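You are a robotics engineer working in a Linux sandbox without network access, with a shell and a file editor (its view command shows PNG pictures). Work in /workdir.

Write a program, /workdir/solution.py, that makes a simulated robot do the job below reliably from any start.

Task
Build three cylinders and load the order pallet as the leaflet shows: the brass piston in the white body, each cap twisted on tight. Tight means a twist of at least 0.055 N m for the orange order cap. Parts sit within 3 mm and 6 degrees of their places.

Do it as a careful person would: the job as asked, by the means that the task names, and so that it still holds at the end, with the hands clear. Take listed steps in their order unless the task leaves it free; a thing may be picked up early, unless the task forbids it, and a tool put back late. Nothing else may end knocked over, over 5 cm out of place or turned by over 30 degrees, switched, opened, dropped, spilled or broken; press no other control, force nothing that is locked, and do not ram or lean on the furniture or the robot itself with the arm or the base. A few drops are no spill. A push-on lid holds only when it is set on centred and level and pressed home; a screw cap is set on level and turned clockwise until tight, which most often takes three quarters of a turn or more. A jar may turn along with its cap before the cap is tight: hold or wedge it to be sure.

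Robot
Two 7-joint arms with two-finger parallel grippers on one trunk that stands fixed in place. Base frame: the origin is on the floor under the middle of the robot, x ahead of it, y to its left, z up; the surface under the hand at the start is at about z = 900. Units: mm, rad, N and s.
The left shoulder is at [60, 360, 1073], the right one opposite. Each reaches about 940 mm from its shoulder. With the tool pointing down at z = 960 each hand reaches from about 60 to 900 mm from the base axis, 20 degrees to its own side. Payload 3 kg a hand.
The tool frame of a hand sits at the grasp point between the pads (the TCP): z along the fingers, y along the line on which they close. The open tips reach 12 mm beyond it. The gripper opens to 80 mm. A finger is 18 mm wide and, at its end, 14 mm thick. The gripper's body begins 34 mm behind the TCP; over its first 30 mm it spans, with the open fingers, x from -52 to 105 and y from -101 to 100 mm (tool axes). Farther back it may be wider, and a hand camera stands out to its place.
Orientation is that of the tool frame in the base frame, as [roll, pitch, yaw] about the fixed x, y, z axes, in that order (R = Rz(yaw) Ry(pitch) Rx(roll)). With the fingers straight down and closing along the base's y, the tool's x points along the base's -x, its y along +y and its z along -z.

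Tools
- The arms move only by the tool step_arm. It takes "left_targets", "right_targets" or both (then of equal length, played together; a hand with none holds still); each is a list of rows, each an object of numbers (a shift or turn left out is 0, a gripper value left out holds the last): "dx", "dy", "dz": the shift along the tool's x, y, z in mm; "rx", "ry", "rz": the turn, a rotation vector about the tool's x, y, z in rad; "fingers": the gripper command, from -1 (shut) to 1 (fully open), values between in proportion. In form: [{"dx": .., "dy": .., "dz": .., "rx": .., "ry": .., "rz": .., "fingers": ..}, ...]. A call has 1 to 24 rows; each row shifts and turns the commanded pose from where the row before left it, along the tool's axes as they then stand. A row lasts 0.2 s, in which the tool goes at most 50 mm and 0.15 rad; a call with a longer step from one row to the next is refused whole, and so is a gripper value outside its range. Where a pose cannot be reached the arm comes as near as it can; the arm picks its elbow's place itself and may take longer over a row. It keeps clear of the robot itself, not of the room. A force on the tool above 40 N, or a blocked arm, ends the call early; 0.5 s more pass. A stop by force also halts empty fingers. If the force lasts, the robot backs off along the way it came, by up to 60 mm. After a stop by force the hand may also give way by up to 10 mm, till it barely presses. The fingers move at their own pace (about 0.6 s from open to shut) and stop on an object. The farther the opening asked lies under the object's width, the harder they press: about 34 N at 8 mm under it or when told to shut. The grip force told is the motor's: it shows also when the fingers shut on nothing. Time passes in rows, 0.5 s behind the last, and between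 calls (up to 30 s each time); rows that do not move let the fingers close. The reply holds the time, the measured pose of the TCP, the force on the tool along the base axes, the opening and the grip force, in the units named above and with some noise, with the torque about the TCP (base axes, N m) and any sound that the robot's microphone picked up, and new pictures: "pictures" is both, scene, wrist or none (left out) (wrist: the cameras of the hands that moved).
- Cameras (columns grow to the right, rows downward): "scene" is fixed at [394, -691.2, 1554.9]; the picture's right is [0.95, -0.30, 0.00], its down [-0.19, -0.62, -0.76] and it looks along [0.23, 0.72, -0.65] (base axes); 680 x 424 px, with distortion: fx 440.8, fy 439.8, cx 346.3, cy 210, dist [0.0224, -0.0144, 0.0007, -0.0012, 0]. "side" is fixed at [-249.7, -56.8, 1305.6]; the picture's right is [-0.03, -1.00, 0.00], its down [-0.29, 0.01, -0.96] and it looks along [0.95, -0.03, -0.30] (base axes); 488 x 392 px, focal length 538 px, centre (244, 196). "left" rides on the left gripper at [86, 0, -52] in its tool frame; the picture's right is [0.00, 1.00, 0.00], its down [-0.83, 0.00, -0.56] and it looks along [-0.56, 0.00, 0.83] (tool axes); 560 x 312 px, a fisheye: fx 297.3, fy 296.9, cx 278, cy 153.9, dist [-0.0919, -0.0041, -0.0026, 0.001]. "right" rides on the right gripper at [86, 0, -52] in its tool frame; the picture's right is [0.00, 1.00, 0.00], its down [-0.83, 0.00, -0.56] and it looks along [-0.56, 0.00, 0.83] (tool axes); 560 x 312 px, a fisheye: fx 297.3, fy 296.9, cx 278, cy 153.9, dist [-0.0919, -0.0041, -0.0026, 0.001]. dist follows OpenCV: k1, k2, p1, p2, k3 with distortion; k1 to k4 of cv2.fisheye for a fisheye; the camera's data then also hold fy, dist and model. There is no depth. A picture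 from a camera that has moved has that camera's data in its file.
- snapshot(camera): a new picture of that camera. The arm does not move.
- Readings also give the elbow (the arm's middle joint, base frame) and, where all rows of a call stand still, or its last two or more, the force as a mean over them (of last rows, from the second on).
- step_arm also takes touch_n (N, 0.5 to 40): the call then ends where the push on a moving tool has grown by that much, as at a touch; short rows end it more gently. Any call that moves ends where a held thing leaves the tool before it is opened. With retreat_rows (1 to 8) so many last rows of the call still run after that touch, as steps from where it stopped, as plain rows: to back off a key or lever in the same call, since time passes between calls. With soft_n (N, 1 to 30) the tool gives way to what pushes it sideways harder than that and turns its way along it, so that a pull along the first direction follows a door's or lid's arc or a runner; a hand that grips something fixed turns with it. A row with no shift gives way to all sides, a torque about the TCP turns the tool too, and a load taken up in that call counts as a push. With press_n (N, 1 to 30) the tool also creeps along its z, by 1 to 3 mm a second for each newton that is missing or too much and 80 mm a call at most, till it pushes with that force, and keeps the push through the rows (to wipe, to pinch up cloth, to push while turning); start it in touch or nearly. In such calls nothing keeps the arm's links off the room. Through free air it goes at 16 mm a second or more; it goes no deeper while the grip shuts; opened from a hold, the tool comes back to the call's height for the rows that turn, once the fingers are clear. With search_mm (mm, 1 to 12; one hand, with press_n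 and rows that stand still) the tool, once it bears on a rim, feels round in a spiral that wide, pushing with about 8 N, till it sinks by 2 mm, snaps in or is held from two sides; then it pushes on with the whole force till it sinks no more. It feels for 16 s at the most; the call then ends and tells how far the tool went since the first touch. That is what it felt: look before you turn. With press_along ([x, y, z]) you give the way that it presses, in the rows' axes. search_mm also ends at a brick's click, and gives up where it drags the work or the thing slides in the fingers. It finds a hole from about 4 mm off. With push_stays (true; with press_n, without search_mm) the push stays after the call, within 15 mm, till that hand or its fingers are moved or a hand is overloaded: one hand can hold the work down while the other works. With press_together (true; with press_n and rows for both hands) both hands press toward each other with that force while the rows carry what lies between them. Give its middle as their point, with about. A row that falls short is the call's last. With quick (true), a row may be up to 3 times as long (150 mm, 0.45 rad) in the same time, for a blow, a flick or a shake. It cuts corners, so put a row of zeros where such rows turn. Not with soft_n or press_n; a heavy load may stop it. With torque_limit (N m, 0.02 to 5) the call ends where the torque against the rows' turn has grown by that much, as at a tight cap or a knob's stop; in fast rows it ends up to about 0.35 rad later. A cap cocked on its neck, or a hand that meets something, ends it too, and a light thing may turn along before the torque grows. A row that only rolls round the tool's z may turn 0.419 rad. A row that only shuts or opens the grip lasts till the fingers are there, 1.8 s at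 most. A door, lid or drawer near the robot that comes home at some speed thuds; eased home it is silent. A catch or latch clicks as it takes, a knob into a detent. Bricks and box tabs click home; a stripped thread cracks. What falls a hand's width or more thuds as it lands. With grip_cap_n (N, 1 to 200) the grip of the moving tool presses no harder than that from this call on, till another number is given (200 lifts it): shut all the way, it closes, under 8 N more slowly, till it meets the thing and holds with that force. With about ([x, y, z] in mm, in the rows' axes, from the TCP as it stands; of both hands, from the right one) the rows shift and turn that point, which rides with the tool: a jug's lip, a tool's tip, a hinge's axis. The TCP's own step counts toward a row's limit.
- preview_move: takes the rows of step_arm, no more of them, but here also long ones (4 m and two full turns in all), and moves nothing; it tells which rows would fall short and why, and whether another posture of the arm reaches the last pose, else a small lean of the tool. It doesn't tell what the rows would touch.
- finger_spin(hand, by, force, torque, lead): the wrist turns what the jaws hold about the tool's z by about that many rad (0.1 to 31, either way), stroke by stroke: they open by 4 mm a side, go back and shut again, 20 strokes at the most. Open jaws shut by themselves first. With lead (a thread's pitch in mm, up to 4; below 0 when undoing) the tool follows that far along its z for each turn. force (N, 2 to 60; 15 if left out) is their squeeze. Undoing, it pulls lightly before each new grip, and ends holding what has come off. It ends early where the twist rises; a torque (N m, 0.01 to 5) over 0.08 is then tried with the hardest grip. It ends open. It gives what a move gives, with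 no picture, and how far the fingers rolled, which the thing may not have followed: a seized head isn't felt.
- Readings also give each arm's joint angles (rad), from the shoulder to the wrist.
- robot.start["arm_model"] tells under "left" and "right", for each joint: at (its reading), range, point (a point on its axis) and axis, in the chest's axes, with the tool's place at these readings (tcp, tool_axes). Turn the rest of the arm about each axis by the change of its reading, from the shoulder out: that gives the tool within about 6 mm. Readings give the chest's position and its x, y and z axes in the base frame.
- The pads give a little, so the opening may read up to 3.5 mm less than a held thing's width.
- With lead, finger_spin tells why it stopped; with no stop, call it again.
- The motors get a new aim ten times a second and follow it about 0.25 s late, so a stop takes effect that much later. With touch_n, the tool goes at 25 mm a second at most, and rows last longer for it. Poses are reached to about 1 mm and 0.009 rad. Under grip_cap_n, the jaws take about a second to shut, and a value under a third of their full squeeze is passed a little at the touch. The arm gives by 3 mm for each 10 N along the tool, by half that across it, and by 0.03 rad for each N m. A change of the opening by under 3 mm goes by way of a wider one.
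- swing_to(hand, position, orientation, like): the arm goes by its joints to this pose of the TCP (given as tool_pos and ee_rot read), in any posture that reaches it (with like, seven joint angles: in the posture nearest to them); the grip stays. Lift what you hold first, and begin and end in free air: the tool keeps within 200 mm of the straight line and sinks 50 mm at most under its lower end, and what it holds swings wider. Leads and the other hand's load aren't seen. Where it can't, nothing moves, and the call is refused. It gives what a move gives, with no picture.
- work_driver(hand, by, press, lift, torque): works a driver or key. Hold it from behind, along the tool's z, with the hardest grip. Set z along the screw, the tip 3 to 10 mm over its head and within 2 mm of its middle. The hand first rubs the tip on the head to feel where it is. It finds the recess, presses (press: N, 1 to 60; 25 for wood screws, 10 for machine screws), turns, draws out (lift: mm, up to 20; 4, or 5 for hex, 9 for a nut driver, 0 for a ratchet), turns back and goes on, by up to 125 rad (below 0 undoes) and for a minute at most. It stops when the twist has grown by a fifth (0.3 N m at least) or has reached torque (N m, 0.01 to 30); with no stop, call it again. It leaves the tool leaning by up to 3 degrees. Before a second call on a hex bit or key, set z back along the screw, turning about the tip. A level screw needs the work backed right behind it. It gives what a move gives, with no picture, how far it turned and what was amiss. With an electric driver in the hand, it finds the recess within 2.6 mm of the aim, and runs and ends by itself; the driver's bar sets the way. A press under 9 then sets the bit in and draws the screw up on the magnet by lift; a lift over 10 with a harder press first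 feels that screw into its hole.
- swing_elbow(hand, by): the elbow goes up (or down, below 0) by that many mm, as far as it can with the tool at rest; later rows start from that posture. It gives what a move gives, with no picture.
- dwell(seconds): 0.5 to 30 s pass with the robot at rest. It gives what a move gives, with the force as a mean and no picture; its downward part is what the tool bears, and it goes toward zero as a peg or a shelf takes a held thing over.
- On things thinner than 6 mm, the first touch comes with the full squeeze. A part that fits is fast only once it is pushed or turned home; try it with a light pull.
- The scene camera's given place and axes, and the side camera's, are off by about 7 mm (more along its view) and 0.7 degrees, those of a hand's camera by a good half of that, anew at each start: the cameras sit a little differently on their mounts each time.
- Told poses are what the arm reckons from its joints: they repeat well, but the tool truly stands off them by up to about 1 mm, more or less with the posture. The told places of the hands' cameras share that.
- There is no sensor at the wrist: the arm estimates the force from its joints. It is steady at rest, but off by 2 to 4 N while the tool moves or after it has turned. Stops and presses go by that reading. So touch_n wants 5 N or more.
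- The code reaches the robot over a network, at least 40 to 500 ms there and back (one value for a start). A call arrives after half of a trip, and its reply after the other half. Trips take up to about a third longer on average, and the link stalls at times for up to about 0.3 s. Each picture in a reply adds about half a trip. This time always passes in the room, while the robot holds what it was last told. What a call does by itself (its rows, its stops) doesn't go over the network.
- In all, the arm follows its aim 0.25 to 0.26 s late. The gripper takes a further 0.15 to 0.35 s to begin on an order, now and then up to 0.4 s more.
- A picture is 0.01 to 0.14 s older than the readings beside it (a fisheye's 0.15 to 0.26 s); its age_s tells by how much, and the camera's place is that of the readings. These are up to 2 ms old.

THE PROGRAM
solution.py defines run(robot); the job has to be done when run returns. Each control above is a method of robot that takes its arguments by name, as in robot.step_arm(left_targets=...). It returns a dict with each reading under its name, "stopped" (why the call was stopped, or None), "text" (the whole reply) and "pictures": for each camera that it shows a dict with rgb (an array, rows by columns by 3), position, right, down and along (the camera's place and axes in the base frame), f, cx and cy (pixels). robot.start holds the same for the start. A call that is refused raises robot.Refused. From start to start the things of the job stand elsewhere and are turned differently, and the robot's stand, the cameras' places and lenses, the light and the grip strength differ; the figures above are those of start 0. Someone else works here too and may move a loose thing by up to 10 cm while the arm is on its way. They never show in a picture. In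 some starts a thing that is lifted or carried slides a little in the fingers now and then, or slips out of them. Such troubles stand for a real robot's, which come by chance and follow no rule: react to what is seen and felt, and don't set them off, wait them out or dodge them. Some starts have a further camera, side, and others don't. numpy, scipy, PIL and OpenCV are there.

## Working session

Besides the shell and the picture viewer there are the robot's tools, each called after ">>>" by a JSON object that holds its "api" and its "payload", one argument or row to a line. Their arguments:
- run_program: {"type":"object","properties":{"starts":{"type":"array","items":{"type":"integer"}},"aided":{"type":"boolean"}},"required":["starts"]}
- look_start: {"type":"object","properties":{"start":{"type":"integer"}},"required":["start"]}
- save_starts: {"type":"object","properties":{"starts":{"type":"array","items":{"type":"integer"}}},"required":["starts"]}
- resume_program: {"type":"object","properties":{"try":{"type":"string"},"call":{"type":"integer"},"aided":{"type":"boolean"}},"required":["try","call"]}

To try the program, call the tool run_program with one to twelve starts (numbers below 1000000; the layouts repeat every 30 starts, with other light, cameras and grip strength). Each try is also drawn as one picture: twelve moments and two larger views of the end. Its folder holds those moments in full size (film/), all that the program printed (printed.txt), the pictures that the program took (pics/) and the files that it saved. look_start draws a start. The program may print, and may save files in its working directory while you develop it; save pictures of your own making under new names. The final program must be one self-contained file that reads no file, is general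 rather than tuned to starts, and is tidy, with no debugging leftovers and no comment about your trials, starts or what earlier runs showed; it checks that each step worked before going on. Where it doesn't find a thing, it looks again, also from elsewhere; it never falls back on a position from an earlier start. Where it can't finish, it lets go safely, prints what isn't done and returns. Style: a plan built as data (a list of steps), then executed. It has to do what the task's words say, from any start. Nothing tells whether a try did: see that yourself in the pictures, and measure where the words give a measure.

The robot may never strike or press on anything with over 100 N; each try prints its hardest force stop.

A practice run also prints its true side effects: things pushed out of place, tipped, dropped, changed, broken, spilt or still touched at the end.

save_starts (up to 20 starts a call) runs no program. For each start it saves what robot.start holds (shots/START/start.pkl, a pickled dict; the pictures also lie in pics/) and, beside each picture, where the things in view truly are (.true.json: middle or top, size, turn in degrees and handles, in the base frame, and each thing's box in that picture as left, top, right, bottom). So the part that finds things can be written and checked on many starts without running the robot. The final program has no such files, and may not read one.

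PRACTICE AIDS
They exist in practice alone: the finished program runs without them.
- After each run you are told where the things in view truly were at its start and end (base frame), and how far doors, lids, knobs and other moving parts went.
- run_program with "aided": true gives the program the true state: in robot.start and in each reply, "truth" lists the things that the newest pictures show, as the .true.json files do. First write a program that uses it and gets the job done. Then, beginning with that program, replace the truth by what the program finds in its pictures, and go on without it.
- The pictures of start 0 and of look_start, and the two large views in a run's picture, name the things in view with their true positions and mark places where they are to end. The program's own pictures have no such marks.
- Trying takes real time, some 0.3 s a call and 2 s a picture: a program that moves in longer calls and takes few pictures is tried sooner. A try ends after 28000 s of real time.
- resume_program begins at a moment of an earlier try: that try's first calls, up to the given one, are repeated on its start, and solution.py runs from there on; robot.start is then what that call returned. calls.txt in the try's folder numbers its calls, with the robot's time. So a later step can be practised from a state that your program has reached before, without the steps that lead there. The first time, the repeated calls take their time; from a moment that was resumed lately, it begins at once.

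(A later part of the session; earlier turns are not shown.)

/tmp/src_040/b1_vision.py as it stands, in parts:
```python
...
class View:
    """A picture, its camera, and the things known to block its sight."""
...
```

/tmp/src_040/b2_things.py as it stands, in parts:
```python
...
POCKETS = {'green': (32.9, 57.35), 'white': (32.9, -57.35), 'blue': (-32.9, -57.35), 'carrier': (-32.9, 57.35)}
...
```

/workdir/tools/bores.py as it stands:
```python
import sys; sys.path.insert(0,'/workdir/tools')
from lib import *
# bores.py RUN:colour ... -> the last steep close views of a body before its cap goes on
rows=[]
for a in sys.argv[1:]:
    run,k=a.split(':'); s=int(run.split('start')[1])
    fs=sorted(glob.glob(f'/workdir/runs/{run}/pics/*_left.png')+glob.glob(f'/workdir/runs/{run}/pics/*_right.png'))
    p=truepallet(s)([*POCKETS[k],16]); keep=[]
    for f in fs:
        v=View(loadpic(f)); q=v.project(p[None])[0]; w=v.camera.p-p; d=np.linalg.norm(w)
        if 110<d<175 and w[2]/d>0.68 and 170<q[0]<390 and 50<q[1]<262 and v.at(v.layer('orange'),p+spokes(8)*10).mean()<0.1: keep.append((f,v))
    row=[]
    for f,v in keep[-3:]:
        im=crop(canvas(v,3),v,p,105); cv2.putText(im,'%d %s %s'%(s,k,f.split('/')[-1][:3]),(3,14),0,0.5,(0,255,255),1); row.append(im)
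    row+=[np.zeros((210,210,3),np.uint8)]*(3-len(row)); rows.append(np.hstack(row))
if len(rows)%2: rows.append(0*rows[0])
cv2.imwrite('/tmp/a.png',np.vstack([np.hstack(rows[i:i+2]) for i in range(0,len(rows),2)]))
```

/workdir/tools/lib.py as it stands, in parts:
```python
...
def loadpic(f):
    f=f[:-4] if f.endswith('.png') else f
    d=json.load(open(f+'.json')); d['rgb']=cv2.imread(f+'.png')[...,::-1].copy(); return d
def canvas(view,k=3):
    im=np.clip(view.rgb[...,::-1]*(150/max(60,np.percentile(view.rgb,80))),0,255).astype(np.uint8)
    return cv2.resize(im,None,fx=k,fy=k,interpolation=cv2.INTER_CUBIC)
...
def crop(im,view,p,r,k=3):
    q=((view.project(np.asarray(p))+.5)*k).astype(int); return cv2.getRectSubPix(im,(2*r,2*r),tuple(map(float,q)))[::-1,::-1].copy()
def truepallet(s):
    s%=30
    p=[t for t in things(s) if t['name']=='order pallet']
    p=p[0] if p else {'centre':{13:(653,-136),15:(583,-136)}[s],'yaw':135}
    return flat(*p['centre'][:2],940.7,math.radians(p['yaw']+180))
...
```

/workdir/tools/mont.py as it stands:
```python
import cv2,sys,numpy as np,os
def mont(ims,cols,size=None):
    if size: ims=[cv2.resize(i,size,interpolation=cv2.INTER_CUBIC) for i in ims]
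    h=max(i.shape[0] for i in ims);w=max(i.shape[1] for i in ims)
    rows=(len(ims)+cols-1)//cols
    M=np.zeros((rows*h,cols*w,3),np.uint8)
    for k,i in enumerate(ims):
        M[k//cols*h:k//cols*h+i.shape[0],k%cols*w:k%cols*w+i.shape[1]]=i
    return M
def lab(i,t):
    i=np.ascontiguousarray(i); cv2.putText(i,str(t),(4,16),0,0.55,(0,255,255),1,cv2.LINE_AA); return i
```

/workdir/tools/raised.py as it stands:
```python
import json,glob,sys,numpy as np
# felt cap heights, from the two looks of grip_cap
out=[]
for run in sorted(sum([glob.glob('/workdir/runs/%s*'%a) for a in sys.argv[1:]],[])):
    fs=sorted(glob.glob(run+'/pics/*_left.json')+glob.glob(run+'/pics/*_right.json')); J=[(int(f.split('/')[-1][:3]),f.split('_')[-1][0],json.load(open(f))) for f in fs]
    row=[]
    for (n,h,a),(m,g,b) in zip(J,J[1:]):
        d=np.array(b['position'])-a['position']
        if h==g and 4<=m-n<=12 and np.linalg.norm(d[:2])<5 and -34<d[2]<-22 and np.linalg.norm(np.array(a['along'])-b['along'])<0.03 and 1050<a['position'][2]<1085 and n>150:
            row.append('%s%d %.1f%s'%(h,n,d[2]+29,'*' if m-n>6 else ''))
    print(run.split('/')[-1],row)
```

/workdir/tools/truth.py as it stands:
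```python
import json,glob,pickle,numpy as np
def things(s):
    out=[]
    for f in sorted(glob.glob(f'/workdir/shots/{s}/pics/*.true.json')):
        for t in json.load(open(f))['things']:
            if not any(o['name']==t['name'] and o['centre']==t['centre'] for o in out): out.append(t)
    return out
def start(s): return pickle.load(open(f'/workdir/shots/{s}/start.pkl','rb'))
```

>>> {"api": "run_program", "payload": {
  "starts": [248,249,250,251,252,253,254,255,256,257,265,271]
}}

```text
start 248: the program ran to its end; ended at 654 s after 292 calls; force stops 0; side effects: none; picture: runs/040_start248/film.png
truly, at the start (base frame, mm): green order body middle [378.0, 501.0, 916.0], turned -90.0 degrees; red order piston middle [315.0, 395.0, 910.0], turned -73.0 degrees; black order spring middle [358.0, 222.0, 911.0], turned 34.0 degrees; white order body middle [497.0, 642.0, 911.0], turned 105.0 degrees; brass order piston middle [539.0, 111.0, 910.0], turned 24.0 degrees; black order spring middle [658.0, 116.0, 907.0], turned 14.0 degrees; blue order body middle [458.0, 501.0, 916.0], turned -10.0 degrees; red order piston middle [512.0, 335.0, 910.0], turned -8.0 degrees; black order spring middle [331.0, 165.0, 907.0], turned 137.0 degrees; data carrier middle [410.0, 690.0, 909.0], turned 43.0 degrees; orange order cap middle [444.0, 130.0, 908.0], turned 124.0 degrees; orange order cap middle [503.0, 276.0, 906.0], turned 176.0 degrees; orange order cap middle [369.0, 112.0, 908.0], turned 39.0 degrees; order pallet middle [408.0, 366.0, 920.0], turned -180.0 degrees; order body tray middle [418.0, 534.0, 904.0], turned -90.0 degrees; hex key set middle [525.0, 420.0, 914.0], turned -90.0 degrees
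truly, at the end (base frame, mm): green order body middle [440.0, 422.0, 947.0], turned 157.0 degrees; red order piston middle [440.0, 421.0, 948.0], turned -139.0 degrees; black order spring middle [443.0, 309.0, 949.0], turned -49.0 degrees; white order body middle [442.0, 308.0, 946.0], turned 23.0 degrees; brass order piston middle [443.0, 308.0, 948.0], turned -35.0 degrees; black order spring middle [376.0, 307.0, 949.0], turned -5.0 degrees; blue order body middle [376.0, 307.0, 947.0], turned -118.0 degrees; red order piston middle [376.0, 307.0, 948.0], turned -59.0 degrees; black order spring middle [440.0, 422.0, 949.0], turned 70.0 degrees; data carrier middle [374.0, 422.0, 944.0], turned 42.0 degrees; orange order cap middle [376.0, 307.0, 960.0], turned 25.0 degrees; orange order cap middle [440.0, 422.0, 960.0], turned 72.0 degrees; orange order cap middle [442.0, 308.0, 957.0], turned -64.0 degrees; order pallet middle [408.0, 365.0, 920.0], turned -180.0 degrees; hex key set middle [525.0, 420.0, 914.0], turned -90.0 degrees; order leaflet middle [641.0, 400.0, 1033.0], turned -90.0 degrees
done

start 249: the program ran to its end; ended at 835 s after 363 calls; force stops 0; side effects: none; picture: runs/040_start249/film.png
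truly, at the start (base frame, mm): green order body middle [763.0, 158.0, 916.0], turned -135.0 degrees; red order piston middle [674.0, -315.0, 910.0], turned -125.0 degrees; black order spring middle [510.0, -13.0, 907.0], turned -146.0 degrees; white order body middle [723.0, -69.0, 911.0], turned 128.0 degrees; brass order piston middle [573.0, -168.0, 914.0], turned -59.0 degrees; black order spring middle [515.0, -98.0, 911.0], turned 86.0 degrees; blue order body middle [820.0, 101.0, 916.0], turned -55.0 degrees; red order piston middle [406.0, -105.0, 910.0], turned 54.0 degrees; black order spring middle [605.0, -283.0, 907.0], turned -59.0 degrees; data carrier middle [883.0, 263.0, 909.0], turned 63.0 degrees; orange order cap middle [564.0, -33.0, 908.0], turned 45.0 degrees; orange order cap middle [649.0, -215.0, 904.0], turned -159.0 degrees; orange order cap middle [471.0, -126.0, 908.0], turned 45.0 degrees; order parts tray middle [550.0, -112.0, 904.0], turned -135.0 degrees; order leaflet middle [895.0, -84.0, 1033.0], turned -135.0 degrees; order pallet middle [689.0, 41.0, 920.0], turned 135.0 degrees
truly, at the end (base frame, mm): green order body middle [755.0, 59.0, 947.0], turned -159.0 degrees; red order piston middle [755.0, 59.0, 948.0], turned 60.0 degrees; white order body middle [671.0, -19.0, 946.0], turned 32.0 degrees; blue order body middle [626.0, 29.0, 947.0], turned 13.0 degrees; red order piston middle [625.0, 29.0, 948.0], turned -26.0 degrees; data carrier middle [711.0, 107.0, 944.0], turned -144.0 degrees; orange order cap middle [755.0, 59.0, 960.0], turned -56.0 degrees; orange order cap middle [626.0, 29.0, 960.0], turned -112.0 degrees; orange order cap middle [671.0, -19.0, 957.0], turned -61.0 degrees
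setback, load the cap (green pocket): the cap is not where it was seen
done

start 250: the program ran to its end; ended at 794 s after 335 calls; force stops 0; side effects: none; picture: runs/040_start250/film.png
truly, at the start (base frame, mm): green order body middle [445.0, 548.0, 916.0], turned 144.0 degrees; red order piston middle [502.0, 295.0, 910.0], turned -167.0 degrees; black order spring middle [515.0, 175.0, 907.0], turned -154.0 degrees; white order body middle [473.0, 645.0, 911.0], turned 52.0 degrees; brass order piston middle [366.0, 72.0, 914.0], turned 139.0 degrees; black order spring middle [530.0, 97.0, 907.0], turned -55.0 degrees; blue order body middle [377.0, 639.0, 912.0], turned 34.0 degrees; red order piston middle [471.0, 245.0, 914.0], turned -76.0 degrees; black order spring middle [312.0, 303.0, 907.0], turned 139.0 degrees; data carrier middle [378.0, 565.0, 913.0], turned -90.0 degrees; orange order cap middle [372.0, 226.0, 908.0], turned 90.0 degrees; orange order cap middle [324.0, 144.0, 907.0], turned 166.0 degrees; orange order cap middle [623.0, 121.0, 904.0], turned -126.0 degrees; order pallet middle [408.0, 366.0, 920.0], turned -180.0 degrees; order body tray middle [418.0, 534.0, 904.0], turned -90.0 degrees; order parts tray middle [418.0, 160.0, 904.0], turned -90.0 degrees
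truly, at the end (base frame, mm): green order body middle [442.0, 424.0, 947.0], turned 60.0 degrees; red order piston middle [376.0, 308.0, 948.0], turned 132.0 degrees; black order spring middle [441.0, 309.0, 949.0], turned 137.0 degrees; white order body middle [442.0, 309.0, 946.0], turned -15.0 degrees; brass order piston middle [442.0, 309.0, 948.0], turned 75.0 degrees; black order spring middle [376.0, 309.0, 949.0], turned -111.0 degrees; blue order body middle [376.0, 309.0, 947.0], turned 18.0 degrees; red order piston middle [442.0, 424.0, 948.0], turned -124.0 degrees; black order spring middle [443.0, 424.0, 949.0], turned -110.0 degrees; data carrier middle [375.0, 423.0, 944.0], turned -91.0 degrees; orange order cap middle [442.0, 424.0, 960.0], turned -61.0 degrees; orange order cap middle [376.0, 309.0, 960.0], turned 69.0 degrees; orange order cap middle [442.0, 309.0, 957.0], turned -52.0 degrees; order pallet middle [409.0, 366.0, 920.0], turned 180.0 degrees; hex key set middle [525.0, 420.0, 914.0], turned -90.0 degrees; order leaflet middle [641.0, 400.0, 1033.0], turned -90.0 degrees
done

start 251: the program ran to its end; ended at 777 s after 316 calls; force stops 0; side effects: none; picture: runs/040_start251/film.png
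truly, at the start (base frame, mm): green order body middle [636.0, 67.0, 916.0], turned -110.0 degrees; red order piston middle [427.0, -91.0, 910.0], turned -72.0 degrees; black order spring middle [555.0, -251.0, 907.0], turned 9.0 degrees; white order body middle [822.0, 150.0, 911.0], turned -69.0 degrees; brass order piston middle [558.0, -398.0, 910.0], turned 100.0 degrees; black order spring middle [338.0, -173.0, 907.0], turned -104.0 degrees; blue order body middle [730.0, 175.0, 912.0], turned -40.0 degrees; red order piston middle [501.0, -253.0, 914.0], turned 32.0 degrees; black order spring middle [610.0, -170.0, 907.0], turned 135.0 degrees; data carrier middle [698.0, 29.0, 913.0], turned -35.0 degrees; orange order cap middle [458.0, -139.0, 908.0], turned 45.0 degrees; orange order cap middle [439.0, -217.0, 908.0], turned -168.0 degrees; orange order cap middle [365.0, -232.0, 908.0], turned 45.0 degrees; order pallet middle [583.0, -65.0, 920.0], turned 135.0 degrees; order parts tray middle [444.0, -218.0, 904.0], turned -135.0 degrees; order leaflet middle [769.0, -225.0, 1033.0], turned -135.0 degrees
truly, at the end (base frame, mm): green order body middle [649.0, -45.0, 947.0], turned -139.0 degrees; red order piston middle [648.0, -45.0, 948.0], turned -133.0 degrees; black order spring middle [520.0, -78.0, 949.0], turned -60.0 degrees; white order body middle [566.0, -125.0, 946.0], turned 5.0 degrees; brass order piston middle [565.0, -125.0, 948.0], turned -52.0 degrees; black order spring middle [647.0, -44.0, 949.0], turned -166.0 degrees; blue order body middle [519.0, -78.0, 947.0], turned -154.0 degrees; red order piston middle [519.0, -78.0, 948.0], turned -37.0 degrees; black order spring middle [565.0, -126.0, 949.0], turned 89.0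 degrees; data carrier middle [602.0, 2.0, 944.0], turned -95.0 degrees; orange order cap middle [566.0, -125.0, 957.0], turned -82.0 degrees; orange order cap middle [519.0, -78.0, 960.0], turned 86.0 degrees; orange order cap middle [649.0, -45.0, 960.0], turned -50.0 degrees; order parts tray middle [444.0, -218.0, 904.0], turned -135.0 degrees
done

start 252: the program ran to its end; ended at 845 s after 343 calls; force stops 0; side effects: none; picture: runs/040_start252/film.png
truly, at the start (base frame, mm): green order body middle [724.0, 136.0, 916.0], turned -138.0 degrees; red order piston middle [467.0, -207.0, 914.0], turned 127.0 degrees; black order spring middle [551.0, -284.0, 907.0], turned 110.0 degrees; white order body middle [897.0, 127.0, 911.0], turned -1.0 degrees; brass order piston middle [679.0, -113.0, 910.0], turned -142.0 degrees; black order spring middle [440.0, -96.0, 907.0], turned 8.0 degrees; blue order body middle [760.0, 91.0, 916.0], turned 55.0 degrees; red order piston middle [483.0, -36.0, 910.0], turned -116.0 degrees; black order spring middle [603.0, -237.0, 907.0], turned -5.0 degrees; data carrier middle [859.0, 213.0, 909.0], turned -157.0 degrees; orange order cap middle [529.0, -68.0, 908.0], turned 45.0 degrees; orange order cap middle [592.0, -138.0, 908.0], turned 50.0 degrees; orange order cap middle [425.0, -166.0, 908.0], turned -25.0 degrees; order leaflet middle [842.0, -135.0, 1033.0], turned -135.0 degrees; order parts tray middle [515.0, -147.0, 904.0], turned -135.0 degrees; order pallet middle [653.0, 6.0, 920.0], turned 135.0 degrees
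truly, at the end (base frame, mm): green order body middle [715.0, 24.0, 947.0], turned -175.0 degrees; red order piston middle [588.0, -11.0, 948.0], turned 58.0 degrees; black order spring middle [589.0, -11.0, 949.0], turned 40.0 degrees; white order body middle [634.0, -58.0, 946.0], turned -28.0 degrees; brass order piston middle [635.0, -57.0, 948.0], turned 151.0 degrees; black order spring middle [714.0, 23.0, 949.0], turned -59.0 degrees; blue order body middle [587.0, -11.0, 947.0], turned 32.0 degrees; red order piston middle [714.0, 24.0, 948.0], turned 174.0 degrees; black order spring middle [634.0, -58.0, 949.0], turned -102.0 degrees; data carrier middle [670.0, 70.0, 944.0], turned -23.0 degrees; orange order cap middle [715.0, 24.0, 960.0], turned -86.0 degrees; orange order cap middle [634.0, -58.0, 957.0], turned -38.0 degrees; orange order cap middle [587.0, -11.0, 960.0], turned -130.0 degrees; order parts tray middle [515.0, -147.0, 904.0], turned -135.0 degrees
setback, load the white body (white pocket): the white body is not where it was seen
done

start 253: the program ran to its end; ended at 792 s after 336 calls; force stops 0; side effects: none; picture: runs/040_start253/film.png
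truly, at the start (base frame, mm): green order body middle [728.0, -19.0, 916.0], turned -135.0 degrees; red order piston middle [639.0, -14.0, 910.0], turned -61.0 degrees; black order spring middle [641.0, -302.0, 907.0], turned 106.0 degrees; white order body middle [807.0, -28.0, 915.0], turned 151.0 degrees; brass order piston middle [499.0, -326.0, 914.0], turned 123.0 degrees; black order spring middle [435.0, -218.0, 907.0], turned -97.0 degrees; blue order body middle [813.0, 125.0, 912.0], turned 97.0 degrees; red order piston middle [491.0, -245.0, 914.0], turned -124.0 degrees; black order spring middle [535.0, -291.0, 911.0], turned 62.0 degrees; data carrier middle [773.0, 26.0, 913.0], turned -135.0 degrees; orange order cap middle [563.0, -432.0, 904.0], turned -137.0 degrees; orange order cap middle [554.0, -229.0, 908.0], turned -68.0 degrees; orange order cap middle [436.0, -303.0, 908.0], turned 45.0 degrees; order parts tray middle [515.0, -288.0, 904.0], turned -135.0 degrees; order pallet middle [653.0, -136.0, 920.0], turned 135.0 degrees; order leaflet middle [842.0, -276.0, 1033.0], turned -135.0 degrees
truly, at the end (base frame, mm): green order body middle [720.0, -117.0, 947.0], turned 100.0 degrees; red order piston middle [593.0, -149.0, 948.0], turned -121.0 degrees; black order spring middle [721.0, -118.0, 949.0], turned 44.0 degrees; white order body middle [638.0, -196.0, 946.0], turned -128.0 degrees; brass order piston middle [638.0, -195.0, 948.0], turned 54.0 degrees; black order spring middle [638.0, -195.0, 949.0], turned -164.0 degrees; blue order body middle [592.0, -148.0, 947.0], turned 172.0 degrees; red order piston middle [721.0, -117.0, 948.0], turned -178.0 degrees; black order spring middle [593.0, -147.0, 949.0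], turned 2.0 degrees; data carrier middle [675.0, -69.0, 944.0], turned -135.0 degrees; orange order cap middle [592.0, -148.0, 960.0], turned 96.0 degrees; orange order cap middle [638.0, -196.0, 957.0], turned 99.0 degrees; orange order cap middle [720.0, -117.0, 960.0], turned -170.0 degrees; order parts tray middle [515.0, -289.0, 904.0], turned -135.0 degrees
setback, load the cap (green pocket): stopped in row 9 (right hand): the held thing left the tool; the commanded pose is now the measured one
done

start 254: the program ran to its end; ended at 825 s after 323 calls; force stops 0; side effects: none; picture: runs/040_start254/film.png
truly, at the start (base frame, mm): green order body middle [692.0, 87.0, 916.0], turned -135.0 degrees; red order piston middle [481.0, -203.0, 914.0], turned 42.0 degrees; black order spring middle [448.0, -81.0, 907.0], turned 36.0 degrees; white order body middle [899.0, 149.0, 911.0], turned -139.0 degrees; brass order piston middle [651.0, -127.0, 910.0], turned 89.0 degrees; black order spring middle [571.0, -307.0, 907.0], turned -49.0 degrees; blue order body middle [749.0, 30.0, 916.0], turned -55.0 degrees; red order piston middle [487.0, -29.0, 910.0], turned 30.0 degrees; black order spring middle [334.0, -185.0, 907.0], turned 124.0 degrees; data carrier middle [788.0, 194.0, 909.0], turned -84.0 degrees; orange order cap middle [494.0, -103.0, 908.0], turned 45.0 degrees; orange order cap middle [448.0, -249.0, 908.0], turned -26.0 degrees; orange order cap middle [519.0, -164.0, 908.0], turned -114.0 degrees; order parts tray middle [479.0, -183.0, 904.0], turned -135.0 degrees; order leaflet middle [807.0, -170.0, 1033.0], turned -135.0 degrees; order pallet middle [618.0, -30.0, 920.0], turned 135.0 degrees
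truly, at the end (base frame, mm): green order body middle [678.0, -15.0, 947.0], turned -158.0 degrees; red order piston middle [549.0, -49.0, 948.0], turned -33.0 degrees; black order spring middle [596.0, -95.0, 949.0], turned -34.0 degrees; white order body middle [596.0, -95.0, 946.0], turned 33.0 degrees; brass order piston middle [596.0, -96.0, 948.0], turned 18.0 degrees; black order spring middle [679.0, -16.0, 949.0], turned 5.0 degrees; blue order body middle [549.0, -48.0, 947.0], turned -153.0 degrees; red order piston middle [678.0, -15.0, 948.0], turned -37.0 degrees; black order spring middle [548.0, -48.0, 949.0], turned 73.0 degrees; data carrier middle [631.0, 33.0, 944.0], turned -129.0 degrees; orange order cap middle [678.0, -15.0, 960.0], turned -88.0 degrees; orange order cap middle [596.0, -95.0, 957.0], turned -56.0 degrees; orange order cap middle [549.0, -48.0, 960.0], turned 172.0 degrees; order parts tray middle [479.0, -183.0, 904.0], turned -135.0 degrees
done

start 255: the program ran to its end; ended at 866 s after 341 calls; force stops 0; side effects: none; picture: runs/040_start255/film.png
truly, at the start (base frame, mm): green order body middle [751.0, 118.0, 912.0], turned -54.0 degrees; red order piston middle [568.0, -26.0, 910.0], turned -65.0 degrees; black order spring middle [470.0, -439.0, 907.0], turned -68.0 degrees; white order body middle [853.0, 13.0, 911.0], turned 129.0 degrees; brass order piston middle [528.0, -427.0, 910.0], turned 12.0 degrees; black order spring middle [431.0, -154.0, 907.0], turned -139.0 degrees; blue order body middle [738.0, -41.0, 916.0], turned 109.0 degrees; red order piston middle [316.0, -275.0, 910.0], turned 128.0 degrees; black order spring middle [433.0, -252.0, 911.0], turned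 170.0 degrees; data carrier middle [702.0, 26.0, 913.0], turned -135.0 degrees; orange order cap middle [458.0, -209.0, 908.0], turned 45.0 degrees; orange order cap middle [377.0, -222.0, 906.0], turned -59.0 degrees; orange order cap middle [365.0, -303.0, 908.0], turned 45.0 degrees; order leaflet middle [771.0, -276.0, 1033.0], turned -135.0 degrees; order parts tray middle [444.0, -288.0, 904.0], turned -135.0 degrees; order pallet middle [583.0, -136.0, 920.0], turned 135.0 degrees
truly, at the end (base frame, mm): green order body middle [647.0, -118.0, 947.0], turned -120.0 degrees; red order piston middle [647.0, -117.0, 948.0], turned -143.0 degrees; black order spring middle [565.0, -197.0, 949.0], turned -133.0 degrees; white order body middle [564.0, -197.0, 946.0], turned -56.0 degrees; brass order piston middle [565.0, -197.0, 948.0], turned 95.0 degrees; black order spring middle [519.0, -148.0, 949.0], turned 153.0 degrees; blue order body middle [518.0, -150.0, 947.0], turned 43.0 degrees; red order piston middle [518.0, -149.0, 948.0], turned 72.0 degrees; black order spring middle [647.0, -117.0, 949.0], turned 43.0 degrees; data carrier middle [602.0, -70.0, 944.0], turned -135.0 degrees; orange order cap middle [647.0, -118.0, 960.0], turned -86.0 degrees; orange order cap middle [518.0, -150.0, 960.0], turned -161.0 degrees; orange order cap middle [564.0, -197.0, 957.0], turned -63.0 degrees; order parts tray middle [444.0, -289.0, 904.0], turned -135.0 degrees; order pallet middle [583.0, -133.0, 920.0], turned 134.0 degrees
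done

start 256: the program ran to its end; ended at 747 s after 320 calls; force stops 0; side effects: none; picture: runs/040_start256/film.png
truly, at the start (base frame, mm): green order body middle [464.0, 673.0, 912.0], turned 94.0 degrees; red order piston middle [473.0, 94.0, 914.0], turned -102.0 degrees; black order spring middle [500.0, 305.0, 907.0], turned 39.0 degrees; white order body middle [426.0, 503.0, 915.0], turned 101.0 degrees; brass order piston middle [438.0, 241.0, 914.0], turned -21.0 degrees; black order spring middle [369.0, 174.0, 911.0], turned -75.0 degrees; blue order body middle [350.0, 635.0, 912.0], turned 2.0 degrees; red order piston middle [315.0, 273.0, 910.0], turned 21.0 degrees; black order spring middle [520.0, 240.0, 908.0], turned -91.0 degrees; data carrier middle [378.0, 565.0, 913.0], turned -90.0 degrees; orange order cap middle [372.0, 226.0, 908.0], turned 90.0 degrees; orange order cap middle [551.0, 130.0, 904.0], turned 173.0 degrees; orange order cap middle [372.0, 94.0, 908.0], turned 90.0 degrees; order body tray middle [418.0, 534.0, 904.0], turned -90.0 degrees; order pallet middle [408.0, 366.0, 920.0], turned -180.0 degrees; hex key set middle [525.0, 420.0, 914.0], turned -90.0 degrees
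truly, at the end (base frame, mm): green order body middle [438.0, 419.0, 947.0], turned 26.0 degrees; red order piston middle [372.0, 305.0, 948.0], turned 167.0 degrees; black order spring middle [438.0, 306.0, 949.0], turned -42.0 degrees; white order body middle [438.0, 304.0, 946.0], turned 110.0 degrees; brass order piston middle [439.0, 304.0, 948.0], turned -38.0 degrees; black order spring middle [437.0, 420.0, 949.0], turned -142.0 degrees; blue order body middle [372.0, 304.0, 947.0], turned -22.0 degrees; red order piston middle [438.0, 419.0, 948.0], turned 134.0 degrees; black order spring middle [370.0, 305.0, 949.0], turned 127.0 degrees; data carrier middle [373.0, 420.0, 944.0], turned -90.0 degrees; orange order cap middle [438.0, 419.0, 960.0], turned -57.0 degrees; orange order cap middle [372.0, 304.0, 960.0], turned 115.0 degrees; orange order cap middle [438.0, 304.0, 957.0], turned -13.0 degrees; order pallet middle [406.0, 362.0, 920.0], turned 180.0 degrees; hex key set middle [525.0, 420.0, 914.0], turned -90.0 degrees; order leaflet middle [647.0, 392.0, 1033.0], turned -89.0 degrees
setback, load the cap (blue pocket): the cap is not where it was seen
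done

start 257: the program ran to its end; ended at 705 s after 312 calls; force stops 0; side effects: none; picture: runs/040_start257/film.png
truly, at the start (base frame, mm): green order body middle [428.0, 601.0, 916.0], turned -90.0 degrees; red order piston middle [605.0, 220.0, 910.0], turned -117.0 degrees; black order spring middle [563.0, 241.0, 907.0], turned -175.0 degrees; white order body middle [521.0, 650.0, 915.0], turned 55.0 degrees; brass order piston middle [381.0, 319.0, 910.0], turned -179.0 degrees; black order spring middle [547.0, 419.0, 907.0], turned 114.0 degrees; blue order body middle [506.0, 767.0, 912.0], turned -126.0 degrees; red order piston middle [522.0, 277.0, 914.0], turned 149.0 degrees; black order spring middle [377.0, 169.0, 907.0], turned -117.0 degrees; data carrier middle [407.0, 766.0, 909.0], turned 156.0 degrees; orange order cap middle [661.0, 234.0, 904.0], turned -91.0 degrees; orange order cap middle [442.0, 291.0, 908.0], turned 59.0 degrees; orange order cap middle [422.0, 194.0, 908.0], turned 90.0 degrees; order pallet middle [458.0, 466.0, 920.0], turned -180.0 degrees; order parts tray middle [468.0, 260.0, 904.0], turned -90.0 degrees; order body tray middle [468.0, 634.0, 904.0], turned -90.0 degrees
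truly, at the end (base frame, mm): green order body middle [492.0, 522.0, 947.0], turned 157.0 degrees; red order piston middle [493.0, 522.0, 948.0], turned -87.0 degrees; black order spring middle [425.0, 408.0, 949.0], turned 120.0 degrees; white order body middle [491.0, 407.0, 946.0], turned -13.0 degrees; brass order piston middle [492.0, 407.0, 948.0], turned 105.0 degrees; black order spring middle [492.0, 408.0, 949.0], turned 61.0 degrees; blue order body middle [425.0, 407.0, 947.0], turned 166.0 degrees; red order piston middle [425.0, 407.0, 948.0], turned 82.0 degrees; black order spring middle [492.0, 523.0, 949.0], turned 177.0 degrees; data carrier middle [426.0, 522.0, 944.0], turned 156.0 degrees; orange order cap middle [491.0, 407.0, 957.0], turned 54.0 degrees; orange order cap middle [425.0, 407.0, 960.0], turned -87.0 degrees; orange order cap middle [492.0, 522.0, 960.0], turned -14.0 degrees; order pallet middle [458.0, 465.0, 920.0], turned 180.0 degrees; order parts tray middle [468.0, 260.0, 904.0], turned -90.0 degrees; hex key set middle [575.0, 520.0, 914.0], turned -90.0 degrees
setback, load the spring (green pocket): no spring is in sight and in reach
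done

start 265: the program ran to its end; ended at 909 s after 372 calls; force stops 0; side effects: none; picture: runs/040_start265/film.png
truly, at the start (base frame, mm): green order body middle [721.0, 147.0, 912.0], turned 148.0 degrees; red order piston middle [729.0, -120.0, 910.0], turned -48.0 degrees; black order spring middle [608.0, 22.0, 907.0], turned -5.0 degrees; white order body middle [782.0, 59.0, 915.0], turned 4.0 degrees; brass order piston middle [562.0, -234.0, 914.0], turned 100.0 degrees; black order spring middle [606.0, -213.0, 911.0], turned 42.0 degrees; blue order body middle [887.0, 146.0, 912.0], turned -147.0 degrees; red order piston middle [700.0, -162.0, 910.0], turned -54.0 degrees; black order spring middle [659.0, -323.0, 907.0], turned -64.0 degrees; data carrier middle [955.0, 189.0, 909.0], turned 116.0 degrees; orange order cap middle [542.0, -113.0, 908.0], turned 65.0 degrees; orange order cap middle [586.0, -309.0, 904.0], turned 108.0 degrees; orange order cap middle [467.0, -209.0, 908.0], turned 143.0 degrees; order parts tray middle [550.0, -183.0, 904.0], turned -135.0 degrees; order leaflet middle [877.0, -180.0, 1033.0], turned -135.0 degrees; order pallet middle [689.0, -30.0, 920.0], turned 135.0 degrees
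truly, at the end (base frame, mm): green order body middle [756.0, -12.0, 947.0], turned -70.0 degrees; red order piston middle [756.0, -13.0, 948.0], turned -108.0 degrees; black order spring middle [625.0, -47.0, 949.0], turned 112.0 degrees; white order body middle [673.0, -93.0, 946.0], turned -156.0 degrees; brass order piston middle [672.0, -93.0, 948.0], turned -49.0 degrees; black order spring middle [672.0, -94.0, 949.0], turned -27.0 degrees; blue order body middle [627.0, -47.0, 947.0], turned -5.0 degrees; red order piston middle [626.0, -47.0, 948.0], turned -116.0 degrees; black order spring middle [757.0, -14.0, 949.0], turned -163.0 degrees; data carrier middle [709.0, 35.0, 944.0], turned 126.0 degrees; orange order cap middle [673.0, -93.0, 957.0], turned 124.0 degrees; orange order cap middle [627.0, -47.0, 960.0], turned 4.0 degrees; orange order cap middle [756.0, -12.0, 960.0], turned 40.0 degrees; order parts tray middle [549.0, -183.0, 904.0], turned -135.0 degrees
setback, load the brass piston (white pocket): the brass piston is not where it was seen
done

start 271: the program ran to its end; ended at 943 s after 401 calls; force stops 0; side effects: none; picture: runs/040_start271/film.png
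truly, at the start (base frame, mm): green order body middle [734.0, 73.0, 916.0], turned 168.0 degrees; red order piston middle [485.0, -266.0, 914.0], turned -153.0 degrees; black order spring middle [448.0, -305.0, 907.0], turned -19.0 degrees; white order body middle [850.0, 116.0, 911.0], turned -12.0 degrees; brass order piston middle [631.0, 32.0, 910.0], turned 46.0 degrees; black order spring middle [591.0, -349.0, 907.0], turned -67.0 degrees; blue order body middle [784.0, 18.0, 916.0], turned 9.0 degrees; red order piston middle [541.0, -128.0, 914.0], turned -118.0 degrees; black order spring middle [399.0, -203.0, 907.0], turned -127.0 degrees; data carrier middle [832.0, 197.0, 909.0], turned 18.0 degrees; orange order cap middle [491.0, -168.0, 908.0], turned 20.0 degrees; orange order cap middle [660.0, -383.0, 904.0], turned -26.0 degrees; orange order cap middle [439.0, -243.0, 908.0], turned -38.0 degrees; order parts tray middle [515.0, -218.0, 904.0], turned -135.0 degrees; order pallet middle [653.0, -65.0, 920.0], turned 135.0 degrees; order leaflet middle [842.0, -206.0, 1033.0], turned -135.0 degrees
truly, at the end (base frame, mm): green order body middle [715.0, -51.0, 947.0], turned 109.0 degrees; red order piston middle [587.0, -86.0, 948.0], turned 141.0 degrees; black order spring middle [714.0, -50.0, 949.0], turned -80.0 degrees; white order body middle [633.0, -132.0, 946.0], turned 129.0 degrees; brass order piston middle [632.0, -132.0, 948.0], turned -2.0 degrees; black order spring middle [587.0, -85.0, 949.0], turned 17.0 degrees; blue order body middle [588.0, -85.0, 947.0], turned 59.0 degrees; red order piston middle [716.0, -51.0, 948.0], turned 121.0 degrees; black order spring middle [632.0, -131.0, 949.0], turned 164.0 degrees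; data carrier middle [670.0, -4.0, 944.0], turned 153.0 degrees; orange order cap middle [588.0, -85.0, 960.0], turned -82.0 degrees; orange order cap middle [715.0, -51.0, 960.0], turned -95.0 degrees; orange order cap middle [633.0, -132.0, 957.0], turned 127.0 degrees; order parts tray middle [515.0, -218.0, 904.0], turned -135.0 degrees
setback, tighten the cap (green pocket): the cap is not seated in its body
done
```

```bash
cd /workdir; python3 tools/bores.py 040_start249:blue 040_start249:white 040_start249:green 040_start271:green; cp /tmp/a.png /tmp/b.png; python3 tools/raised.py 040; cat tools/fit.py | head -40; ls runs/040_start249/film; python3 - <<'E'
import sys; sys.path.insert(0,'/workdir/tools')
from lib import *
T=[]
for run in sorted(glob.glob('runs/040_*')):
    s=int(run.split('start')[1]); P=truepallet(s)
    fs=sorted(glob.glob(run+'/pics/*_left.png')+glob.glob(run+'/pics/*_right.png'))
    v=View(loadpic(fs[-1])); im=cv2.resize(canvas(v,1),(500,279))[::-1,::-1].copy(); cv2.putText(im,str(s),(3,18),0,0.7,(0,255,255),2); T.append(im)
cv2.imwrite('/tmp/a.png',np.vstack([np.hstack(T[i:i+3]) for i in range(0,12,3)]))
E
```

```text
040_start248 ['l207 0.5', 'l248 1.8', 'l290 0.2']
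040_start249 ['r258 -1.0', 'r282 0.3', 'r314 1.4', 'l365 0.9']
040_start250 ['l247 0.8', 'l291 0.7*', 'l335 0.7']
040_start251 ['r230 -0.1', 'r272 0.8*', 'r317 0.3']
040_start252 ['l260 0.0', 'l301 2.6*', 'l345 0.3']
040_start253 ['r234 0.5', 'r276 1.5*', 'r336 -0.1']
040_start254 ['l239 1.5', 'l279 0.9*', 'l324 2.0']
040_start255 ['r263 0.9', 'r304 1.6', 'r345 0.7']
040_start256 ['l235 0.8', 'l275 0.1*', 'l320 1.5']
040_start257 ['l219 0.5', 'l268 0.6*', 'l313 0.8']
040_start265 ['r271 1.2', 'r314 0.8*', 'r360 -0.3']
040_start271 ['r253 1.8', 'r294 1.0*', 'r369 3.6*', 'r406 2.6']
import sys; sys.path.insert(0,'/workdir/tools')
from lib import *
# offsets of the parts from their pockets at the end of aided runs
for run in sorted(glob.glob('/workdir/runs/%s*'%sys.argv[1])):
    if not os.path.exists(run+'/log.pkl') or os.path.getsize(run+'/log.pkl')>150e6: continue
    D=pickle.load(open(run+'/log.pkl','rb'))
    L=[tl(r.get('truth')) for _,_,r in D['log']]
    def rel(T):
        P=[t for t in T if t['name']=='order pallet']
        if not P: return {}
        F=flat(*P[0]['centre'][:2],0,math.radians(P[0]['yaw']+180)); out={}
        for t in T:
            if t['size'][0]<45 and t['centre'][2]>940:
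                q=F.local(np.array(t['centre'],float))[:2]
                k=min(POCKETS,key=lambda k:np.linalg.norm(q-POCKETS[k]))
                out[k,NAMES[t['name'].split()[0]].split()[-1]]=(q-POCKETS[k],t['tilt'])
        return out
    last={}
    for T in L: last.update(rel(T))
    Ps=[t for T in L for t in T if t['name']=='order pallet']
    mv=gap(np.array(Ps[0]['centre']),np.array(Ps[-1]['centre'])) if Ps else -1
    print(run.split('/')[-1],'pallet moved %.1f'%mv,' '.join('%s:'%kind+','.join('%.1f/%d'%(np.linalg.norm(o),t) for (k,n),(o,t) in sorted(last.items()) if n==kind) for kind in ('body','piston','spring','cap','carrier')))
print([t for t in L[-1] if 'spring' in t['name']][:1])
00_0s.png
01_24s.png
02_65s.png
03_93s.png
04_131s.png
05_199s.png
06_249s.png
07_349s.png
08_433s.png
09_544s.png
10_764s.png
11_835s.png
```

View /tmp/b.png

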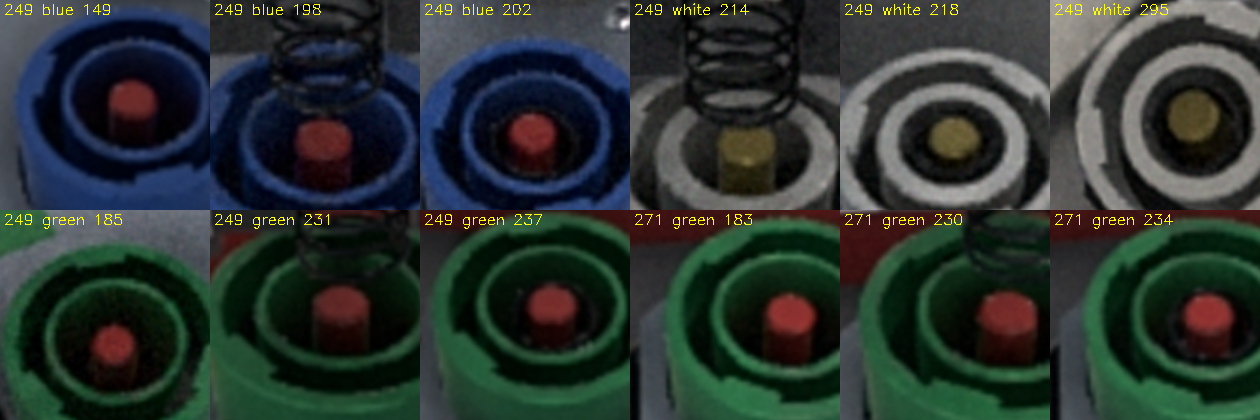

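View /tmp/a.png

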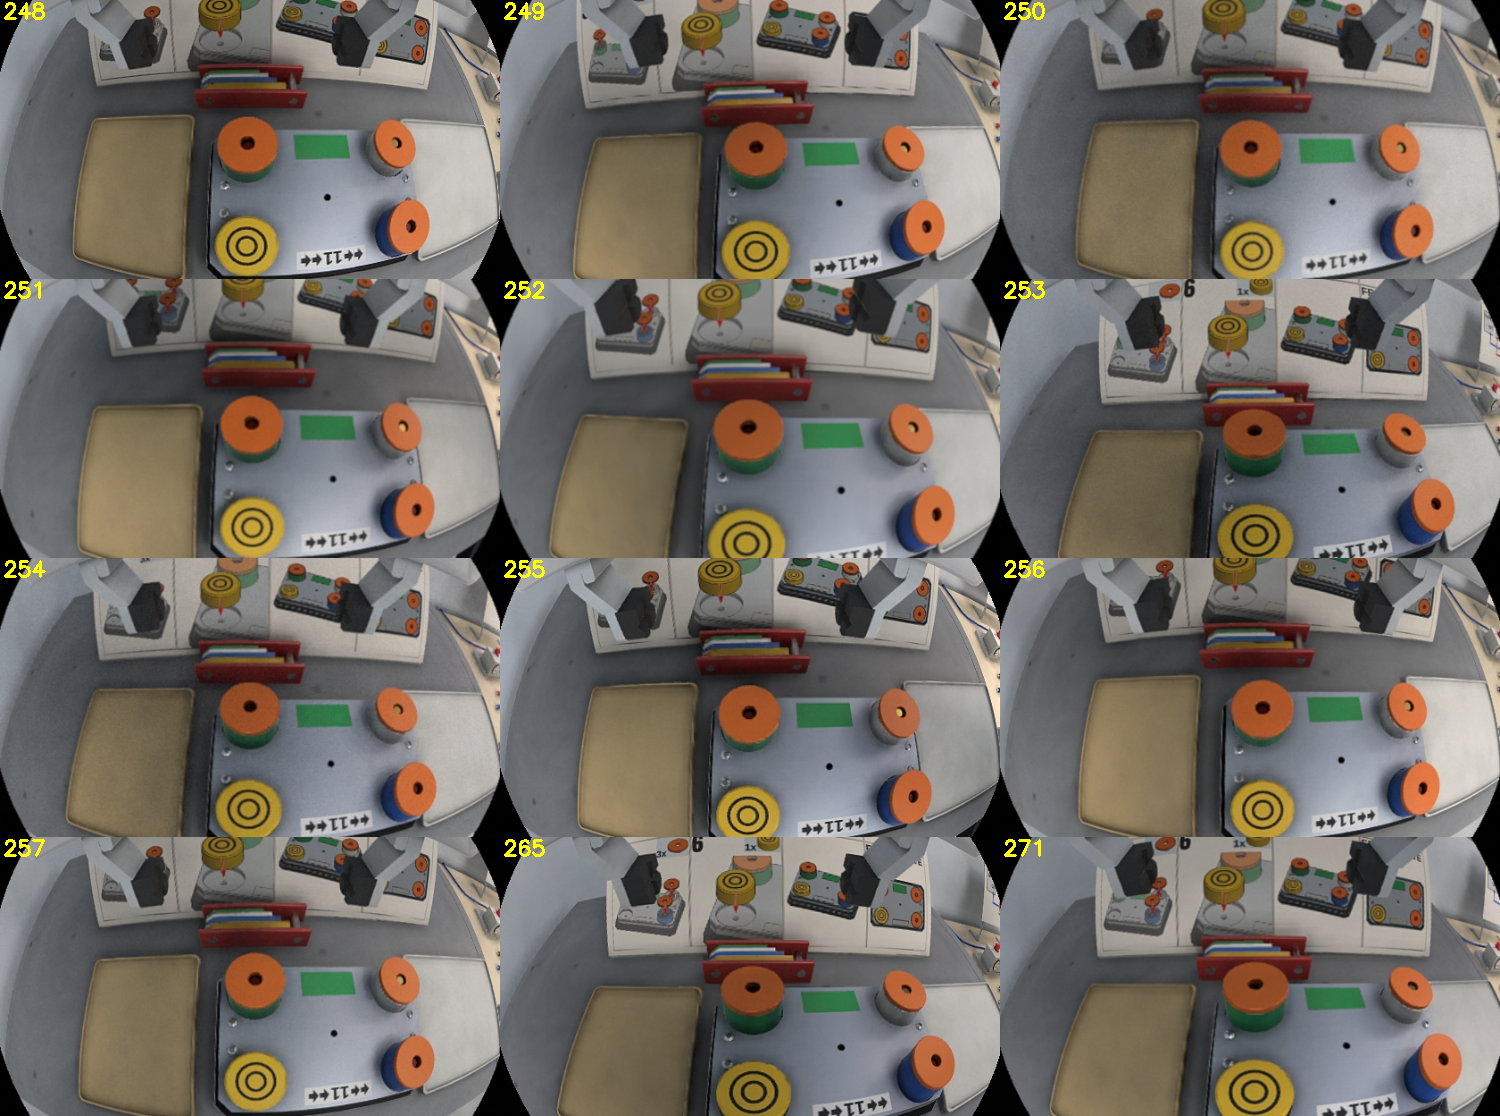

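```bash
cd /workdir && python3 - <<'E'
import sys; sys.path.insert(0,'/workdir/tools')
from lib import *
T=[]
R='runs/040_start271/pics/'; P=truepallet(271); w=P([*POCKETS['green'],21])
fs=[f for f in sorted(glob.glob(R+'*_left.png')+glob.glob(R+'*_right.png')) if 340<=int(f.split('/')[-1][:3])<=440]
for f in fs[:20]:
    v=View(loadpic(f)); near=np.linalg.norm(v.camera.p-w)<300 and v.camera.p[0]>540
    im=crop(canvas(v,3),v,w if near else v.camera.p+v.camera.R[:,2]*120,150); cv2.putText(im,f.split('/')[-1][:8],(3,14),0,0.5,(0,255,255),1); T.append(im); print(f[-14:],v.camera.p)
T+=[0*T[0]]*(20-len(T))
cv2.imwrite('/tmp/a.png',np.vstack([np.hstack(T[i:i+5]) for i in range(0,20,5)]))
E
```

```text
/340_right.png [572.6   1.9 971.2]
/341_right.png [ 628.3   12.9 1001.9]
/349_right.png [573.9   2.6 972.9]
/350_right.png [ 627.3   12.7 1001.8]
/358_right.png [573.2   2.7 972.6]
/359_right.png [ 627.8   13.2 1001.8]
/367_right.png [ 626.6   11.7 1040.9]
/369_right.png [ 796.5  -23.1 1064.5]
/377_right.png [ 797.5  -24.3 1039.1]
/385_right.png [ 454.2 -204.9 1021.2]
/386_right.png [ 484.1 -147.1 1080. ]
/387_right.png [ 460.3 -214.5 1079.2]
/388_right.png [ 563.2   18.8 1203.6]
/389_right.png [ 455.2 -204.7 1048.2]
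/390_right.png [ 455.8 -205.4  992. ]
/398_right.png [ 590.9   -8.5 1009.9]
/399_right.png [ 654.     9.6 1038.8]
/403_right.png [ 653.2   10.7 1072.3]
/406_right.png [ 795.3  -21.9 1063.5]
/410_right.png [ 795.6  -23.  1037.1]
```

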